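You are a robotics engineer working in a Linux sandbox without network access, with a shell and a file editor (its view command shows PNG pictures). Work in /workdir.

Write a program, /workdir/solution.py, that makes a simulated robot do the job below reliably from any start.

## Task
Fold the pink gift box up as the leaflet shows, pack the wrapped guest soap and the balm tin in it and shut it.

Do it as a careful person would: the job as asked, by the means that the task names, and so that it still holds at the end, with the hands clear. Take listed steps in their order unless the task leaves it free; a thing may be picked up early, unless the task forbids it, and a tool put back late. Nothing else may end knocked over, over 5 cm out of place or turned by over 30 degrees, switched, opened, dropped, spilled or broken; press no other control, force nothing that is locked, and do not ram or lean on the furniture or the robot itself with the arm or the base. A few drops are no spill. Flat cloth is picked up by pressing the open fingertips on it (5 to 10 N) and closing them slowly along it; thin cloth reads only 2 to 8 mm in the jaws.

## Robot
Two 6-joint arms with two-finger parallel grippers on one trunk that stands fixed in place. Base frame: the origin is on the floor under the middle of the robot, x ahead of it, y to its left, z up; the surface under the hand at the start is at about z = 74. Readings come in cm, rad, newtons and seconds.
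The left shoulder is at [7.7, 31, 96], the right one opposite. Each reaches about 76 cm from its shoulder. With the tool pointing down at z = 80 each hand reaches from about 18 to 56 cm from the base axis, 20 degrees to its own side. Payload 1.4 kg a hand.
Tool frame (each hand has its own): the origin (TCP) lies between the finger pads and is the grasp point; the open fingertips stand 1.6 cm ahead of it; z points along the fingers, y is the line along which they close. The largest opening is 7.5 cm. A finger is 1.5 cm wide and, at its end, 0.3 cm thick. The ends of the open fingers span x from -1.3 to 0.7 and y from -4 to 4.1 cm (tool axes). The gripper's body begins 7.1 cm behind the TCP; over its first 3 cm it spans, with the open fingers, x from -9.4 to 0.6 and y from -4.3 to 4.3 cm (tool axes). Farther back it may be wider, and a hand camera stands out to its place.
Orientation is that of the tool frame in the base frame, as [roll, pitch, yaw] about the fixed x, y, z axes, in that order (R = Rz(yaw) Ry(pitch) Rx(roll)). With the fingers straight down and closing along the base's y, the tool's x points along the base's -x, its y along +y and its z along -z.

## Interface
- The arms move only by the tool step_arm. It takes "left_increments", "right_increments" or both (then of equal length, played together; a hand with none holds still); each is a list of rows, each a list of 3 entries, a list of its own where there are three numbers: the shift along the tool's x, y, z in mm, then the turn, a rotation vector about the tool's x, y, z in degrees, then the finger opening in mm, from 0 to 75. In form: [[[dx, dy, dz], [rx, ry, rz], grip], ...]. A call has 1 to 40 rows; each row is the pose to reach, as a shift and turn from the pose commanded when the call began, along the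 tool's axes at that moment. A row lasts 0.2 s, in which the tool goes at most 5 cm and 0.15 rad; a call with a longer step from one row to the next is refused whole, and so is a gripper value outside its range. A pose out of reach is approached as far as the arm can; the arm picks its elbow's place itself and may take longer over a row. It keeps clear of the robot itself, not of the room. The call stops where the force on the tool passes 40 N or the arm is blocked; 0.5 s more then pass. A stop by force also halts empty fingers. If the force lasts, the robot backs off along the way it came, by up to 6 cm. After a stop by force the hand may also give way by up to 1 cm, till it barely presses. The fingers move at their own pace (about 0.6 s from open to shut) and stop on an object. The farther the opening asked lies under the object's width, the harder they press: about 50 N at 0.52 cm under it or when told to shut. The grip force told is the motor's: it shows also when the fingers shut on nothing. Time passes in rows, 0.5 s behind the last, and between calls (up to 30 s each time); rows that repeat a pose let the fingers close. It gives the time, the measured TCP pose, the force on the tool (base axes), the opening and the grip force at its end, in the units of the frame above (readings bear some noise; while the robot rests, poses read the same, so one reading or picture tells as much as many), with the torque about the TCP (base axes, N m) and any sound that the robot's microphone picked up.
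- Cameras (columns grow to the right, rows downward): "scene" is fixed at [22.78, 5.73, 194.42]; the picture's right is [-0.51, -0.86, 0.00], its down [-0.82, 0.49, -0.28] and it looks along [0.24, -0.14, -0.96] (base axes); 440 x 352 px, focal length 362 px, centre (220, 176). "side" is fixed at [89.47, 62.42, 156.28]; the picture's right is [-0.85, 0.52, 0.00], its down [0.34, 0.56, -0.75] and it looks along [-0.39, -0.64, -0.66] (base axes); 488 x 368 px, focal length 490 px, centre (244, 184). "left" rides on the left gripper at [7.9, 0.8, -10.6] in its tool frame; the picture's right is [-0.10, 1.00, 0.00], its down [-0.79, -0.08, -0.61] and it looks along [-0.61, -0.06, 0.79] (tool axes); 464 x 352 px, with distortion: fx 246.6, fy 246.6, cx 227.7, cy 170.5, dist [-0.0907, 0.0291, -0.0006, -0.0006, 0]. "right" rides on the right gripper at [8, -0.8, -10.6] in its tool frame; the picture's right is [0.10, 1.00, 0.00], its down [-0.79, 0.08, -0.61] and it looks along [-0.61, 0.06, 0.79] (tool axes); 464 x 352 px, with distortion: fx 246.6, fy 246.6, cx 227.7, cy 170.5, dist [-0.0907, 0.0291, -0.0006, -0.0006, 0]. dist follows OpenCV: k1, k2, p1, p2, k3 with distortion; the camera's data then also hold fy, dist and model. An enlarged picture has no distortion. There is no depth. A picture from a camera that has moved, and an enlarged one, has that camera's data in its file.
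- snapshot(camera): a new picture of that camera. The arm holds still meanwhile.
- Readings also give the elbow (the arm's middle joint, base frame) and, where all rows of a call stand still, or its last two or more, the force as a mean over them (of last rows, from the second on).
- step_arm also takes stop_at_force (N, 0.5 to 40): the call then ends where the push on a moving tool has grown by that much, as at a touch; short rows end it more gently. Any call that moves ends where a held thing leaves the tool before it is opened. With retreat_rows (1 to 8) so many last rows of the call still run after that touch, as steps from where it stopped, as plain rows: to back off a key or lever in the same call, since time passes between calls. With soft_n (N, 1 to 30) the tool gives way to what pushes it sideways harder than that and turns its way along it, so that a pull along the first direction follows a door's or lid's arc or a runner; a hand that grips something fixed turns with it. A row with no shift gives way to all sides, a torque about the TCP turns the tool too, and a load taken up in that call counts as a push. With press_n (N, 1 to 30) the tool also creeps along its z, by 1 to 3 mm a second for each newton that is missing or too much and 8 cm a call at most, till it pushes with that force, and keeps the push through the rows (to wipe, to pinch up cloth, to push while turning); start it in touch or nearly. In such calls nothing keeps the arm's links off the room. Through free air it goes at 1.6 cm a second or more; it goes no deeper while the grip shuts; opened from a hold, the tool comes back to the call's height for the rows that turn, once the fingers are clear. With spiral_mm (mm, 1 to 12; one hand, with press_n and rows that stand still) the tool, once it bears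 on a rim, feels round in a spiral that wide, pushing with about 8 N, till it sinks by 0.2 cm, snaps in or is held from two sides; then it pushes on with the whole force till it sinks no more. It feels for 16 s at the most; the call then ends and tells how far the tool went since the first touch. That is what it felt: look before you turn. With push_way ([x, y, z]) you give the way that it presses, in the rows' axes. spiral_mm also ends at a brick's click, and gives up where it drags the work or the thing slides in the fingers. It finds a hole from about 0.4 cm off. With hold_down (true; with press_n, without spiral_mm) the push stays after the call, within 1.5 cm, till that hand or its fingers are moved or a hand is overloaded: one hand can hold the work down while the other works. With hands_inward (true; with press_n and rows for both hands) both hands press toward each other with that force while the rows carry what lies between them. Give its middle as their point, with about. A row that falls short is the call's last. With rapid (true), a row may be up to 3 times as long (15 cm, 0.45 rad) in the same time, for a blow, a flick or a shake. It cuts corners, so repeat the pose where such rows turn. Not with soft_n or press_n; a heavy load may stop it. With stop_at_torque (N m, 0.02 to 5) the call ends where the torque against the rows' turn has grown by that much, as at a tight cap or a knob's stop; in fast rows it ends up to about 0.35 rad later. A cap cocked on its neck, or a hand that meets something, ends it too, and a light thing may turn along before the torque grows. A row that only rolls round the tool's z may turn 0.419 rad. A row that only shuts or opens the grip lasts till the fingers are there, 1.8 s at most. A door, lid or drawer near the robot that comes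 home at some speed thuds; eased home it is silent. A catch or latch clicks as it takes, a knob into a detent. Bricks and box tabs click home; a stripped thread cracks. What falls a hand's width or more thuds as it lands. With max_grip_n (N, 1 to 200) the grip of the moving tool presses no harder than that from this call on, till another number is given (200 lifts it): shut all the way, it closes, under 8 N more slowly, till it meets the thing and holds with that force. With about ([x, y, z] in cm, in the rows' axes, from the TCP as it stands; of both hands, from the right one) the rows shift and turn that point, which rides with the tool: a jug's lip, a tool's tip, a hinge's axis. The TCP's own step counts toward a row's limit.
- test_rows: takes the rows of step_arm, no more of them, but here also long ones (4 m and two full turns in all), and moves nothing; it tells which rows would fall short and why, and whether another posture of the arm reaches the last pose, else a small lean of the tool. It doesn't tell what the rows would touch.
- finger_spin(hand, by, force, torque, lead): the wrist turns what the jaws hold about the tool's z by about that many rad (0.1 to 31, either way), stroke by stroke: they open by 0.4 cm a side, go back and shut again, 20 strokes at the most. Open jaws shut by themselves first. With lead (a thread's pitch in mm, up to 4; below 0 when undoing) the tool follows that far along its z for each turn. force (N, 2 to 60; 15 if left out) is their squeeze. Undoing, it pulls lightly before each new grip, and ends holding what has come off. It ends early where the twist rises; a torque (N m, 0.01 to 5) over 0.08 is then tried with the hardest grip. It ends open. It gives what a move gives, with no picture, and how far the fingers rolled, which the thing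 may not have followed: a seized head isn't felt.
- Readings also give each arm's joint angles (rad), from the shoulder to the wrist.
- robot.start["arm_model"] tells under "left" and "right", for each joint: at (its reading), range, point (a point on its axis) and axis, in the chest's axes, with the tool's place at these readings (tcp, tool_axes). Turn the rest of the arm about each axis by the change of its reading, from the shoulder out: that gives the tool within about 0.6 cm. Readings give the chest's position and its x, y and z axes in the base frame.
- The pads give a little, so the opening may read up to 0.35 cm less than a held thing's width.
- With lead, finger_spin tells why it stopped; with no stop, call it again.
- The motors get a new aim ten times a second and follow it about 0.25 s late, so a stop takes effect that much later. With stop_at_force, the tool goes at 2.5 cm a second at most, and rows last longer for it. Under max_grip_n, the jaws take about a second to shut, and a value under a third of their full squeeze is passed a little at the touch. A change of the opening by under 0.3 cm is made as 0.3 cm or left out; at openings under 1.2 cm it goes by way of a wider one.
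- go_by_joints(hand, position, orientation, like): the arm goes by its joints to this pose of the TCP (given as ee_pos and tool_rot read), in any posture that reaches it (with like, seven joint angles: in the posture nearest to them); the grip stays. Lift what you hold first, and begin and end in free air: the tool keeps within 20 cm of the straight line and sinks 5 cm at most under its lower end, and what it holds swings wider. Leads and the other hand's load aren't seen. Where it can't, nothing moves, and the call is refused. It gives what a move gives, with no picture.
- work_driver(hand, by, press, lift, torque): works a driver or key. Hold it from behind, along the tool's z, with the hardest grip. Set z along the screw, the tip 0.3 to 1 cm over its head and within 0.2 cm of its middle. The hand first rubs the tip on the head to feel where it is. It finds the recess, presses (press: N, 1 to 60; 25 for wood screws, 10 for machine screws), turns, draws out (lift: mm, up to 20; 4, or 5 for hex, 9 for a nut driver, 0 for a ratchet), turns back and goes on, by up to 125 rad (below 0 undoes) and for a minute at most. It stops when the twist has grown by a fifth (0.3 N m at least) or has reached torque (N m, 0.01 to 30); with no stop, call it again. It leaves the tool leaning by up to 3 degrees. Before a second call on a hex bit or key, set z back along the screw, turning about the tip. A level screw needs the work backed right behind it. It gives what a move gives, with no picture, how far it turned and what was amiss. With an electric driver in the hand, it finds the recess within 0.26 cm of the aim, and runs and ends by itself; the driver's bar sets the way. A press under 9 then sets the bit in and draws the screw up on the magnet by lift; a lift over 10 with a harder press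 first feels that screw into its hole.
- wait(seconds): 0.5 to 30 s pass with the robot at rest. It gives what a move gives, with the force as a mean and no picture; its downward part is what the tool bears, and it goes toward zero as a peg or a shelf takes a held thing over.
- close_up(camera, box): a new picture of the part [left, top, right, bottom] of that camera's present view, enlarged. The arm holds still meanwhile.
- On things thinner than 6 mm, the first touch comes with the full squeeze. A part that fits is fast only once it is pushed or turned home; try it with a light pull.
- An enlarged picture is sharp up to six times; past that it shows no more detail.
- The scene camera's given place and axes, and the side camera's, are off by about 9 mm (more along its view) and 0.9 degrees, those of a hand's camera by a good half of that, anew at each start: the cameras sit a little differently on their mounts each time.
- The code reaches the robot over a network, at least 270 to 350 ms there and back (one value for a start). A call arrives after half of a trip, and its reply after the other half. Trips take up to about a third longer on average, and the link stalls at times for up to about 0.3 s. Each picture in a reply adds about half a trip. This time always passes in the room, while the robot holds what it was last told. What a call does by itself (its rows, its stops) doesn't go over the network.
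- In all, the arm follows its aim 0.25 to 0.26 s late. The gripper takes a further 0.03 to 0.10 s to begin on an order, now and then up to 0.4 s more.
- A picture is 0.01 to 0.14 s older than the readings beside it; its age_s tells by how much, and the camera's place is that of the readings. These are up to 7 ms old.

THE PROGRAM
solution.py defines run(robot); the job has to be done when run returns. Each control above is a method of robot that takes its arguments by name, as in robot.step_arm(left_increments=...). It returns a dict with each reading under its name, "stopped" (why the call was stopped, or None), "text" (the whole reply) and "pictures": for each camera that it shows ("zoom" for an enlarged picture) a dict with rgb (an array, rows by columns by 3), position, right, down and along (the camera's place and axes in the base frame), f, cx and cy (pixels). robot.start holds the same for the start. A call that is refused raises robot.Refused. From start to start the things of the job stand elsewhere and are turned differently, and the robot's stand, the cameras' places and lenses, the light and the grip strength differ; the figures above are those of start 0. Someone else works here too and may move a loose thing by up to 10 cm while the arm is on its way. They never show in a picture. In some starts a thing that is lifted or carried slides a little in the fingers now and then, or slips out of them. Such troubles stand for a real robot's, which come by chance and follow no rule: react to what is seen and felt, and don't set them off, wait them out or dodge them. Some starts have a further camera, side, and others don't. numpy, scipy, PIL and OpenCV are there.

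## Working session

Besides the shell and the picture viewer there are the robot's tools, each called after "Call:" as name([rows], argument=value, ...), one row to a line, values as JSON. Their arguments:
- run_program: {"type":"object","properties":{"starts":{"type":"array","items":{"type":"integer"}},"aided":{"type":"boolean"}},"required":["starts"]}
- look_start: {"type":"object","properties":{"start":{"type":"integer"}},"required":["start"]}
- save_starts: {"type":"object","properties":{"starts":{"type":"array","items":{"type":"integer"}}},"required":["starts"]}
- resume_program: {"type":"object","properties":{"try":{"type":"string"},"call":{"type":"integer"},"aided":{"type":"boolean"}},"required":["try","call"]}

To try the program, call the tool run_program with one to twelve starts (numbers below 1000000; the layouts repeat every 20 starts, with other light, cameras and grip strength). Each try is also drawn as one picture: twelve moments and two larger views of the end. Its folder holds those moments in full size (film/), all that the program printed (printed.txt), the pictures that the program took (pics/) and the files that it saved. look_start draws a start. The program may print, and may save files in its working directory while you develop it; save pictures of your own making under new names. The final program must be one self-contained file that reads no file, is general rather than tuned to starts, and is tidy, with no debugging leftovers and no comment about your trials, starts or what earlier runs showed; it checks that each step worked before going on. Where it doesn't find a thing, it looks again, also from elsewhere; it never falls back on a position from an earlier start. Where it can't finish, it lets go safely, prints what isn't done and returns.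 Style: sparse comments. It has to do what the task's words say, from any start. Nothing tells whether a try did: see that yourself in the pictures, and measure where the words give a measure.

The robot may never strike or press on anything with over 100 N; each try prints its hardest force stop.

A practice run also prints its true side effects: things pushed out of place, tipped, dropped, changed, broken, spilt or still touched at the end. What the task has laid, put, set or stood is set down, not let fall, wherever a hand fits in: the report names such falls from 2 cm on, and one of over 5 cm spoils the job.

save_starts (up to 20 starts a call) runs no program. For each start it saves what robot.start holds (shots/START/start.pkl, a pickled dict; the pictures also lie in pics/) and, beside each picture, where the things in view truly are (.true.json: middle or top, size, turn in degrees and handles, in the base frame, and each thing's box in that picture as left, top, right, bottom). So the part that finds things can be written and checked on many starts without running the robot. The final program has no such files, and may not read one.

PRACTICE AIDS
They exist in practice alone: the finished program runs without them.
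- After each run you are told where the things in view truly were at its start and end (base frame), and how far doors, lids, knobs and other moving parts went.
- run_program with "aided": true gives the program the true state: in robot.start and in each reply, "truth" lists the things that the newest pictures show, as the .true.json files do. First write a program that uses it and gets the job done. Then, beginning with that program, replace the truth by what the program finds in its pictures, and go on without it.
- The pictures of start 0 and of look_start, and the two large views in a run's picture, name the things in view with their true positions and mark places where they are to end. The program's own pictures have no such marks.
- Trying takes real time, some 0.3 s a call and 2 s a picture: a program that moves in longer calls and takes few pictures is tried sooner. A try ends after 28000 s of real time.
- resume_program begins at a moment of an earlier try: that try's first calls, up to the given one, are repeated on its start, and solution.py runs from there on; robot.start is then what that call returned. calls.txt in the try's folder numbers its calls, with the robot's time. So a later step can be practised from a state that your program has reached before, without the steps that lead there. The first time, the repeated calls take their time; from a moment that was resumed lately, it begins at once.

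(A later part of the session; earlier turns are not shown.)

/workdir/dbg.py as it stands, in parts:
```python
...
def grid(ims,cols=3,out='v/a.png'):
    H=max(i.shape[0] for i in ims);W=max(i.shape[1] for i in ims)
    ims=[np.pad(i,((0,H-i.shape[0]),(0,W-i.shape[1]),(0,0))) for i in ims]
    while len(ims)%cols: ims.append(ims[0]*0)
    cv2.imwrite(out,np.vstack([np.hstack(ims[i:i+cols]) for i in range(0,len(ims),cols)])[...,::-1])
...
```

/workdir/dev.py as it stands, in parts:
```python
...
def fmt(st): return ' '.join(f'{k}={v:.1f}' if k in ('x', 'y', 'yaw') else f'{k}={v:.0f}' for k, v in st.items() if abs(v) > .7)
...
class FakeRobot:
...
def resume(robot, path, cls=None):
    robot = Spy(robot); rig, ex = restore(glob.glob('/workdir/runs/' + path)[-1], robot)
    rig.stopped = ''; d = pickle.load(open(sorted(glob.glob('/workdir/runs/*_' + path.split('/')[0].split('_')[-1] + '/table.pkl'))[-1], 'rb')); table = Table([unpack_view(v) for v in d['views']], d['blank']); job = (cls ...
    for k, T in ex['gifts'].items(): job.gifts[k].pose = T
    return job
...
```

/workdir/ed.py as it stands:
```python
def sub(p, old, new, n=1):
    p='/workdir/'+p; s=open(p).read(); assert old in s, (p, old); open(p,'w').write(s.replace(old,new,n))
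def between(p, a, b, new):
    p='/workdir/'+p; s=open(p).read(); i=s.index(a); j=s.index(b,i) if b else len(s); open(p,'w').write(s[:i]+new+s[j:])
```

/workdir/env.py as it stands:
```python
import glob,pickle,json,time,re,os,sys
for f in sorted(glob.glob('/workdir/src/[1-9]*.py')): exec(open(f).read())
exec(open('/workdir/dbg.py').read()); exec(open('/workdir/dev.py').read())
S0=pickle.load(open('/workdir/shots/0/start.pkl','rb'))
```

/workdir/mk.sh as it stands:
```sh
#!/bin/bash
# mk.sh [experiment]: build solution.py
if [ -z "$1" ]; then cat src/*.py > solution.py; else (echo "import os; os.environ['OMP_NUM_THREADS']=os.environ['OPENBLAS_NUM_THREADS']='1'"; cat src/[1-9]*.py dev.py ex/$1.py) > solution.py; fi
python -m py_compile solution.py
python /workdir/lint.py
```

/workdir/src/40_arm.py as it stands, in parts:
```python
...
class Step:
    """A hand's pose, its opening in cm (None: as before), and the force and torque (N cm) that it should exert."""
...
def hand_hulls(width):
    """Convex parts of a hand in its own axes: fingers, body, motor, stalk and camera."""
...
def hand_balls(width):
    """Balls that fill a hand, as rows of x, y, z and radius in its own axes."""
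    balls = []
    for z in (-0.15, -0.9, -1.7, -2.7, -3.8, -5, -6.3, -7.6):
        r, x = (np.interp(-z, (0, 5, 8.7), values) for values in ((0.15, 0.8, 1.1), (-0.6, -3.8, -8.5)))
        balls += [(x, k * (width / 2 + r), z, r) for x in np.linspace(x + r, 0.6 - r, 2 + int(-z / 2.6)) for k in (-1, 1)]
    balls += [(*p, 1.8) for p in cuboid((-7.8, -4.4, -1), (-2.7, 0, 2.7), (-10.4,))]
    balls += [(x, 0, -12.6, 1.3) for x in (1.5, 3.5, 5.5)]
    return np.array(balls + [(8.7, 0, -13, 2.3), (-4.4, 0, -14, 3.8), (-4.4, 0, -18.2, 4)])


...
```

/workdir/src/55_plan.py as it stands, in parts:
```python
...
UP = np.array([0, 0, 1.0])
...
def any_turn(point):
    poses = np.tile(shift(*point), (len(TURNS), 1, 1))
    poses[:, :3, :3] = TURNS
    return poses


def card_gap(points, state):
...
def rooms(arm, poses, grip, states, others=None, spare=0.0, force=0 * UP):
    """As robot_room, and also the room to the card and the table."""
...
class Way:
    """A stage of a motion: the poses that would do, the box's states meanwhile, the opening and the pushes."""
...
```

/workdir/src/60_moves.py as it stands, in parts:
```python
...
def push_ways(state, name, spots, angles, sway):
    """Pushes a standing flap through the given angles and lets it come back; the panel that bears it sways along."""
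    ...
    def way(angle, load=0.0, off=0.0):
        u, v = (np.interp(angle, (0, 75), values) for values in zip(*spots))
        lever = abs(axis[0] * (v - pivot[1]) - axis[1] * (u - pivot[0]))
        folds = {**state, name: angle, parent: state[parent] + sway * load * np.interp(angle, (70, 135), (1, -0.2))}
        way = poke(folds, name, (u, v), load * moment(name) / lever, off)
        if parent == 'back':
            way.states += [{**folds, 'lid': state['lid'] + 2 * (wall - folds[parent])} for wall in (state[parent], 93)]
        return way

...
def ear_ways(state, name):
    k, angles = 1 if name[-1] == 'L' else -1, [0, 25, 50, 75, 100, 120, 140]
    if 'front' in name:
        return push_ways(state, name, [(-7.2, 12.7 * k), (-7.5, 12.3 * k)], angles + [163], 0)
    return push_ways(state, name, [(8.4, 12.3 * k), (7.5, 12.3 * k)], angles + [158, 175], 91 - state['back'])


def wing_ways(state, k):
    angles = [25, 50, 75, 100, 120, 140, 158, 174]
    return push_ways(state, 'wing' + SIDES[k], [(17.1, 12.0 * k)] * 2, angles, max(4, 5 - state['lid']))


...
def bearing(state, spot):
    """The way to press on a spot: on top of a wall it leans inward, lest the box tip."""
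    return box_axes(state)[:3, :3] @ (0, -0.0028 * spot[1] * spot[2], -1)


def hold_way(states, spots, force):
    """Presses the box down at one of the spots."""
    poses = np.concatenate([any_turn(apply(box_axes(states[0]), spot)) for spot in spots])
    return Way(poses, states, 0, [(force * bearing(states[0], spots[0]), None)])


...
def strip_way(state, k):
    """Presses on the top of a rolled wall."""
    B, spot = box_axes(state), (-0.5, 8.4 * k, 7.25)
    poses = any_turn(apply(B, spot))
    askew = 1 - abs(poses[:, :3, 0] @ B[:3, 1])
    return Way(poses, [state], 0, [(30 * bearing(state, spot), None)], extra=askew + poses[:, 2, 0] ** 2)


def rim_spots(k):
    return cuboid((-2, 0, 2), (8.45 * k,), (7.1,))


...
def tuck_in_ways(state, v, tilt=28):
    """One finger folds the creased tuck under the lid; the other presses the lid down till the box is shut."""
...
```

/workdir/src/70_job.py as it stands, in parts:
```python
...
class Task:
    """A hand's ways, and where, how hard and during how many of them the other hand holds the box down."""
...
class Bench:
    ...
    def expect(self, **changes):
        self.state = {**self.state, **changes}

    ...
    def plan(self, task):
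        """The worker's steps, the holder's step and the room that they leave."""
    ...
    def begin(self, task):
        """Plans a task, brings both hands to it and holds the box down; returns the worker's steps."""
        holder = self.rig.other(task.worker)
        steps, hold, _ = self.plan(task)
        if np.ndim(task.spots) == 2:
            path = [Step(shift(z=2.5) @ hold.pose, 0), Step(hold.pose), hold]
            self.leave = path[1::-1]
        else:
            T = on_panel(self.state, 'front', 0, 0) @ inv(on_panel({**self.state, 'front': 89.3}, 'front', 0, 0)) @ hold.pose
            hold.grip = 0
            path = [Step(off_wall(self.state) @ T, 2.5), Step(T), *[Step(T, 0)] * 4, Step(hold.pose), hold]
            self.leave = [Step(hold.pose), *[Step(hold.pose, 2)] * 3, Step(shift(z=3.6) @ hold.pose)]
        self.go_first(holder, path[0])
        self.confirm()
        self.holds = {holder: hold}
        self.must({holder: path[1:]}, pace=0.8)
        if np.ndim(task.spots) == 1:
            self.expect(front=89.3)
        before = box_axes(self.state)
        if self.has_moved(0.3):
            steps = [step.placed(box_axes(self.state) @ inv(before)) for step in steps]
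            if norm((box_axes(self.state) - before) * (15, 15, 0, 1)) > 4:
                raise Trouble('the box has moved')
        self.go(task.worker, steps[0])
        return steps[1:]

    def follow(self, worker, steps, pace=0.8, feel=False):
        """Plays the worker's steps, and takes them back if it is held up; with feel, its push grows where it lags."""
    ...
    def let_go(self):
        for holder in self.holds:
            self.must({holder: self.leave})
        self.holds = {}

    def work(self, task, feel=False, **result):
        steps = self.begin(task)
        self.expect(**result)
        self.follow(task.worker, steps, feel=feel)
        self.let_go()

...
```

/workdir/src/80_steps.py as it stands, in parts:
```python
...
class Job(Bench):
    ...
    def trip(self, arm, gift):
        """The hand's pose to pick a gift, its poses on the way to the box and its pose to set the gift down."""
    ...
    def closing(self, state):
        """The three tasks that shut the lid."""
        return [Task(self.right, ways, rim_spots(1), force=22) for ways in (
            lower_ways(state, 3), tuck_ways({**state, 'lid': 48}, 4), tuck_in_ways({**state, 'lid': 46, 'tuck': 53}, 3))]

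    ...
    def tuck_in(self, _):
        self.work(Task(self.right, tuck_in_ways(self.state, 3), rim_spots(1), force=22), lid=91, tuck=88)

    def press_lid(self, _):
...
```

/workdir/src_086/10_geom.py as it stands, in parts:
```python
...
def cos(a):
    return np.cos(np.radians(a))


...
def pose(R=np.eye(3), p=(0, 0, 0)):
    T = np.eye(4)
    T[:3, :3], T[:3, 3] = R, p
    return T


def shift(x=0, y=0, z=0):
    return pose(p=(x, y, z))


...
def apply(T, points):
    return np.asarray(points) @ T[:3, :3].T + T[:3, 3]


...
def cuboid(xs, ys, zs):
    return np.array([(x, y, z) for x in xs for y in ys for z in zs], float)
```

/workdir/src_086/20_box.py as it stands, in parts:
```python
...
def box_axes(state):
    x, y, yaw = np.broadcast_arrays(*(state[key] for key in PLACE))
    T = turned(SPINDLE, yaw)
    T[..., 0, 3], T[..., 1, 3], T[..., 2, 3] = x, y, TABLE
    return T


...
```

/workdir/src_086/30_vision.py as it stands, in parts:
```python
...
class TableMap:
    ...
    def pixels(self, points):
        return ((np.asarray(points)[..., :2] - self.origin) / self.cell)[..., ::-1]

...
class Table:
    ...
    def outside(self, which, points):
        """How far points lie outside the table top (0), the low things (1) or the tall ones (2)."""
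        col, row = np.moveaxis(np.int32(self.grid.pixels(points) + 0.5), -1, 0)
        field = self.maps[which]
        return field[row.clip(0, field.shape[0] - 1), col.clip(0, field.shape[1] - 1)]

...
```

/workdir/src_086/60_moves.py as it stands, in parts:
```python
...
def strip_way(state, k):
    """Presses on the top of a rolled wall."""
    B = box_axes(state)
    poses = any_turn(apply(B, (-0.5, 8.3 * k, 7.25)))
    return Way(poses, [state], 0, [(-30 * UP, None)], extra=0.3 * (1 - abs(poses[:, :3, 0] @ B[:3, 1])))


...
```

```bash
cd /workdir && export OMP_NUM_THREADS=1 OPENBLAS_NUM_THREADS=1 && cat > t57.py <<'P'
from env import *
import env
def hullgap(T,grip,states):
    out=[]
    for part in hand_hulls(grip):
        w=np.random.default_rng(0).dirichlet(np.ones(len(part))*.15,3000); pts=apply(T,np.r_[part,w@part])
        out.append(min(card_gap(pts,s).min() for s in states))
    return np.round(out,1)
job=resume(FakeRobot(S0),'087_start13/ck_0924.pkl'); g=job.gifts['tin']
pick,path,place=job.trip(job.left,g)
print('pick',pick[:3,3],pick[:3,2],pick[:3,0],rooms(job.left,pick[None],7.2,[job.state]).T,hullgap(pick,7.2,[job.state]), fmt(job.state))
for ck in '087_start13/ck_1084.pkl','087_start13/ck_1109.pkl','087_start12/ck_0838.pkl','087_start6/ck_0746.pkl':
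    try: job=resume(FakeRobot(S0),ck)
    except Exception as e: print(ck,sorted(glob.glob('runs/'+ck[:-8]+'*.pkl'))[-6:]); continue
    t=job.closing(job.state)[0]; steps,hold,room=job.plan(t); B=inv(box_axes(job.state))@hold.pose
    print(ck,B[:3,3],'z',B[:3,2],'x',B[:3,0],room[-1],hullgap(hold.pose,0,[w.states[0] for w in t.ways]))
P
python t57.py
```

```text
pick [45.01  3.99 75.32] [-0.32 -0.4  -0.86] [ 0.4   0.77 -0.5 ] [[ 1.23  5.58 -0.43  0.6 ]] [ 5.3  2.1  5.9  4.7  0.   2.7  9.6 15.2] front=90 back=90 lid=-7 tuck=-1 front earL=90 back earL=90 outerL=90 topL=90 innerL=90 front earR=90 back earR=90 wingR=-1 outerR=90 topR=90 innerR=90 x=36.2 y=-12.6
087_start13/ck_1084.pkl [-2.    8.45  7.1 ] z [ 0.07 -0.4  -0.91] x [-0.99  0.1  -0.12] [1.19 1.36 0.99 0.67] [-0.1  0.8 -0.1  2.2  0.1  2.1  4.2  4.6]
087_start13/ck_1109.pkl [-2.    8.45  7.1 ] z [ 0.02 -0.55 -0.83] x [-0.88  0.38 -0.28] [0.86 1.74 0.85 0.89] [-0.1  0.6 -0.1  1.9  0.   2.7  6.1  7.2]
087_start12/ck_0838.pkl [0.   8.45 7.1 ] z [ 0.01 -0.41 -0.91] x [-0.94 -0.31  0.13] [1.34 2.46 1.67 1.12] [-0.1  1.  -0.1  2.4  0.6  2.6  2.8  1.7]
087_start6/ck_0746.pkl ['runs/087_start6/ck_0690.pkl', 'runs/087_start6/ck_0719.pkl', 'runs/087_start6/ck_0747.pkl', 'runs/087_start6/ck_0777.pkl', 'runs/087_start6/ck_0807.pkl', 'runs/087_start6/ck_0837.pkl']
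```

```bash
cd /workdir && cp -r src src_087 && python - <<'P'
from ed import *
sub('src/40_arm.py',"""    balls += [(x, 0, -12.6, 1.3) for x in (1.5, 3.5, 5.5)]
""","""    edges = cuboid((-8.9, -6.1, -2.7, 0.1), (-3.8, 3.8), (-9.2,)), cuboid((-8.9, 0.1), (-1.35, 1.35), (-9.2,))
    balls += [(*p, 0.65) for p in np.r_[edges + (cuboid((-8.9, 0.1), (-3.8, 3.8), (-11.5,)),)]]
    balls += [(x, 0, -12.6, 1.3) for x in (1.5, 3.5, 5.5)]
""")
sub('src/30_vision.py',"np.int32(self.grid.pixels(points) + 0.5)","np.int32(self.grid.pixels(np.nan_to_num(points)) + 0.5)")
# wings
sub('src/60_moves.py',"folds = {**state, name: angle, parent: state[parent] + sway * load * np.interp(angle, (70, 135), (1, -0.2))}","folds = {**state, name: angle, parent: state[parent] + load * sway(angle)}")
sub('src/60_moves.py',"angles + [163], 0)","angles + [163], lambda _: 0)")
sub('src/60_moves.py',"""    return push_ways(state, name, [(8.4, 12.3 * k), (7.5, 12.3 * k)], angles + [158, 175], 91 - state['back'])""",
"""    return push_ways(state, name, [(8.4, 12.3 * k), (7.5, 12.3 * k)], angles + [158, 175],
                     lambda angle: (91 - state['back']) * np.interp(angle, (70, 135), (1, -0.2)))""")
sub('src/60_moves.py',"[(17.1, 12.0 * k)] * 2, angles, max(4, 5 - state['lid']))","[(18.0, 11.7 * k), (17.7, 11.8 * k)], angles, lambda angle: 7 * cos(angle))")
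# rim holder
sub('src/60_moves.py',"""    poses = np.concatenate([any_turn(apply(box_axes(states[0]), spot)) for spot in spots])
    return Way(poses, states, 0, [(force * bearing(states[0], spots[0]), None)])
""","""    B, (_, v, height) = box_axes(states[0]), spots[0]
    poses = np.concatenate([any_turn(apply(B, spot)) for spot in spots])
    if height > 1:
        poses = poses[abs(np.sign(v) * poses[:, :3, 2] @ B[:3, 1] + 0.62) < 0.16]
    return Way(poses, states, 0, [(force * bearing(states[0], spots[0]), None)])
""")
sub('src/60_moves.py','"""Presses the box down at one of the spots."""','"""Presses the box down at one of the spots; on top of a wall the hand leans away from the lid."""')
sub('src/60_moves.py',"""    askew = 1 - abs(poses[:, :3, 0] @ B[:3, 1])
    return Way(poses, [state], 0, [(30 * bearing(state, spot), None)], extra=askew + poses[:, 2, 0] ** 2)
""","""    outward = k * poses[:, :3, 0] @ B[:3, 1]
    slope = poses[:, 2, 0] * np.sign(outward)
    return Way(poses, [state], 0, [(30 * bearing(state, spot), None)], extra=1 - abs(outward) + slope ** 2 + 8 * np.maximum(0, -slope))
""")
sub('src/60_moves.py','"""Presses on the top of a rolled wall."""','"""Presses on the top of a rolled wall, with the fingertips across it and bearing on its inner edge."""')
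sub('src/60_moves.py',"(-0.5, 8.4 * k, 7.25)","(-0.5, 8.3 * k, 7.25)")
sub('src/60_moves.py',"(8.45 * k,), (7.1,))","(8.5 * k,), (7.1,))")
sub('src/70_job.py',"            self.leave = path[1::-1]\n","            self.leave = [Step(hold.pose), Step(shift(*1.5 * (UP - hold.pose[:3, 2])) @ hold.pose)]\n")
sub('src/80_steps.py',"""        self.work(Task(self.right, tuck_in_ways(self.state, 3), rim_spots(1), force=22), lid=91, tuck=88)
""","""        \"\"\"Guides the tuck in; the holding hand leaves before the lid can catch it.\"\"\"
        steps = self.begin(Task(self.right, tuck_in_ways(self.state, 3), rim_spots(1), force=22))
        self.expect(lid=91, tuck=88)
        self.follow(self.right, steps[:-5])
        self.let_go()
        self.follow(self.right, steps[-5:])
""")
P
grep -n "def cuboid" -A4 src/10_geom.py; grep -n "def on_plane" -A8 src/30_vision.py; cat mock.py | head -50
```

```text
87:def cuboid(xs, ys, zs):
88-    return np.array([(x, y, z) for x in xs for y in ys for z in zs], float)
89-
90-
48:    def on_plane(self, px, z):
49-        xy = (np.asarray(px, float).reshape(-1, 2) - self.centre) / self.f
50-        if self.dist is not None:
51-            xy = cv2.undistortPoints(xy[:, None], np.eye(3), np.array(self.dist))[:, 0]
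52-        rays = np.c_[xy, np.ones(len(xy))] @ self.T[:3, :3].T
53-        return self.T[:3, 3] + rays * ((z - self.T[2, 3]) / rays[:, 2])[:, None]
54-
55-    def hide(self, hulls, grow=4):
56-        for points in hulls:
# kinematic dry run: python mock.py RUN/ck_x.pkl [ex]   (catches Python errors only)
exec(open('/workdir/env.py').read())
os.makedirs('/tmp/mock',exist_ok=True); os.chdir('/tmp/mock'); os.system('rm -rf /tmp/mock/*')
class Mock:
    Refused=Exception
    def __init__(s): s.start=S0; s.t=0
    def reply(s,**k):
        r=dict(clock=s.t,text='',stopped=None,pictures={**S0['pictures'],'zoom':S0['pictures']['scene']})
        for a in job.rig.arms:
            T=a.order(Step(a.step.pose)); q=a.joints(T@TIP)[0]; T=a.chain(q)[0]; g=a.step.grip
            if g==0 and 'pack' in (job.tag or ''): g=job.gifts[job.tag[5:]].size[1]
            r.update({a.name+'_joint angles':np.insert(q,2,0),a.name+'_ee_pos':T[:3,3],a.name+'_tool_rot':Rotation.from_matrix(T[:3,:3]).as_euler('xyz'),a.name+'_width':g,a.name+'_wrist_force':[0,0,0]})
        if 'lock' in (job.tag or ''): r['text']='click click'
        return r
    def step_arm(s,**k): s.t+=1; r=s.reply(); r['pictures']={}; return r
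    snapshot=close_up=wait=reply
class Dry(Dev):
    def true_state(s): return dict(s.state)
    def ck(s): ck_key(s.rig)
    def track(s,views,free): return dict(s.state),True
    def overhead(s,m): return None
    def spot(s,gift,views,centre,reach,cell=.25):
        if gift.pose is None: gift.pose=pose(rz(20),(36,12+9*gift.round,74.6))
        return True
job=resume(Mock(),sys.argv[1],Dry)
finish(job); print(open('log.txt').read()[-int(sys.argv[2]) if len(sys.argv)>2 else -1500:])
```

```bash
cd /workdir && export OMP_NUM_THREADS=1 OPENBLAS_NUM_THREADS=1 && python - <<'P'
from ed import *
sub('src/30_vision.py',"np.int32(self.grid.pixels(np.nan_to_num(points)) + 0.5)","np.int32(np.clip(self.grid.pixels(points) + 0.5, 0, 1e4))")
sub('src/30_vision.py',"field[row.clip(0, field.shape[0] - 1), col.clip(0, field.shape[1] - 1)]","field[row.clip(0, field.shape[0] - 1), col.clip(0, field.shape[1] - 1)]")
P
./mk.sh full; ls runs/087_start12/ck_0[01]*.pkl; time python mock.py 087_start12/ck_0041.pkl 20000 | grep -o "^# [a-z_]* [a-zA-Z ]*\|room \[[^]]*\] \[[^]]*\]\|carry \[[^]]*\]\|drag \[[^]]*\]\|DONE.*\|FAILED.*\|Trying.*" | tr '\n' ' ' | sed 's/# /\n/g; s/  */ /g'
```

```text
runs/087_start12/ck_0041.pkl
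runs/087_start12/ck_0054.pkl
runs/087_start12/ck_0070.pkl
runs/087_start12/ck_0112.pkl
runs/087_start12/ck_0158.pkl
runs/087_start12/ck_0199.pkl
DONE None t=547 n=656 cpu=207 {} 
raise_wall back drag drag [ 35. -6. -88.] room [0.7 2.7 2. 0.9] [1.5 3.2 1.8 1.9] 
crease_wall back room 
raise_wall front drag room [ 1.5 0.8 0.3 -0. ] [1.2 0.7 0.3 0.5] 
crease_wall front room 
fold_ear front earL carry room [0.8 1.1 2. 0.6] [2.1 3.7 1.2 0.9] 
fold_ear back earL room 
fold_ear front earR room 
fold_ear back earR room 
raise_side outerL room 
roll_side innerL room 
lock_side topL 
raise_side outerR room 
roll_side innerR room 
lock_side topR 
pack tin carry 
pack soap 
fold_wing wingL room 
fold_wing wingR room 
lower_lid lid room 
crease_tuck tuck room 
tuck_in tuck room 
real	3m29.200s
user	3m26.159s
sys	0m1.344s
```

```bash
cd /workdir && cat /tmp/mock/log.txt | tr '\n' ' ' | sed 's/# /\n/g; s/  */ /g' | python3 -c "
import sys,re
for l in sys.stdin:
    print(' '.join(l.split()[:3]), *re.findall(r'(?:carry|drag) \[[^]]*\]|room \[[^]]*\] \[[^]]*\]',l))"; tail -3 lg.py >/dev/null; cat lg.py | head -30
```

```text
raise_wall back drag drag [ 35. -6. -88.] drag [ 35. -6. -88.] room [0.7 2.7 2. 0.9] [1.5 3.2 1.8 1.9]
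crease_wall back room room [1.1 1.9 2. 0.5] [1.3 2.5 1.8 0.9]
raise_wall front drag drag [ 39. -10. -62.] room [ 1.5 0.8 0.3 -0. ] [1.2 0.7 0.3 0.5]
crease_wall front room room [1.7 1.9 1.5 1.1] [2. 1.3 1.1 1.1]
fold_ear front earL carry [ 38. -21. 0.] room [0.8 1.1 2. 0.6] [2.1 3.7 1.2 0.9]
fold_ear back earL room [1.1 2.7 2. 0.2] [1.3 5.4 2. 0.9]
fold_ear front earR room [2.2 1.2 1.5 1.3] [0.9 3.1 1.3 1. ]
fold_ear back earR room [0.9 2.6 2. 0.2] [0.9 3. 2. 0.8]
raise_side outerL room room [2.1 3.1 1.8 0.6] [1.5 0.8 1.4 0.8]
roll_side innerL room room [0.9 1.5 2. 0.2] [0.9 3.4 1. 1.4]
lock_side topL [380]>>
raise_side outerR room room [1.2 2.2 1. 0.5] [0.9 1.1 0.8 0.6]
roll_side innerR room room [1. 1.5 2. 0.1] [1. 2.2 1.2 2.7]
lock_side topR [458]>>
pack tin carry carry [36. -6. 0.]
pack soap =>
fold_wing wingL room room [1.7 1.8 2. 1.1] [1.5 2.1 1.5 1.5]
fold_wing wingR room room [1.3 1.7 2. 0.9] [1. 2.2 1.6 1. ]
lower_lid lid room room [1.2 1.4 2. 1.1] [1.3 3.8 1.9 1.4]
crease_tuck tuck room room [2.1 1.2 2. 1.1] [1.3 4.4 1.4 3.3]
tuck_in tuck room room [2.1 0.7 2. 1.9] [1.1 4.9 1.1 3.3]
#!/usr/bin/env python
# lg.py RUNGLOB [regex|-] [width] [full]: one line per op
import sys,re,glob
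pat=sys.argv[2] if len(sys.argv)>2 and sys.argv[2]!='-' else ''; W=int(sys.argv[3]) if len(sys.argv)>3 else 200; full=len(sys.argv)>4
for f in sorted(glob.glob('/workdir/runs/'+sys.argv[1].replace(':','_start')+'/log.txt')):
    t=re.sub(r'\s+',' ',open(f).read()); print('==',f.split('/')[-2])
    t=re.sub(r'\[ ','[',t); t=re.sub(r' \]',']',t); t=re.sub(r'(\d)\.(?=[ \]])',r'\1',t); t=t.replace('-0 ','0 ').replace('the arm would meet','meets')
    op=''
    for l in re.findall(r'.*?\[n\d+ t\d+\]|.+$',t):
        l=l.strip(); a,_,b=l.partition('=>')
        m=re.search(r'# (\w+ \w+( ear.)?)',l); op=m.group(1) if m else op
        if not re.search(pat,op+' '+l): continue
        if not full:
            a=re.sub(r'(?<![\[\d.-])(?:-?\d+(?:/-?\d+)* ){6,}(?![\d. -]*\])',lambda m:(lambda v:'~'+max(v,key=lambda x:sum(map(int,x.split('/'))))+'>'+v[-1]+' ')(m.group(0).split()),a)
            a=re.sub(r'room \[([^]]*)\] \[([^]]*)\]',lambda m:'r%.1f/%.1f'%(min(map(float,m.group(1).split()[:3]+m.group(2).split()[:3])),min(float(m.group(1).split()[3]),float(m.group(2).split()[3]))),a)
        print(a[:W].replace('# ',''),'=>',re.sub(r' t\d+\]',']',b.strip())[-110:])
```

```bash
cd /workdir
./mk.sh full
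```

```text
(no output)
```

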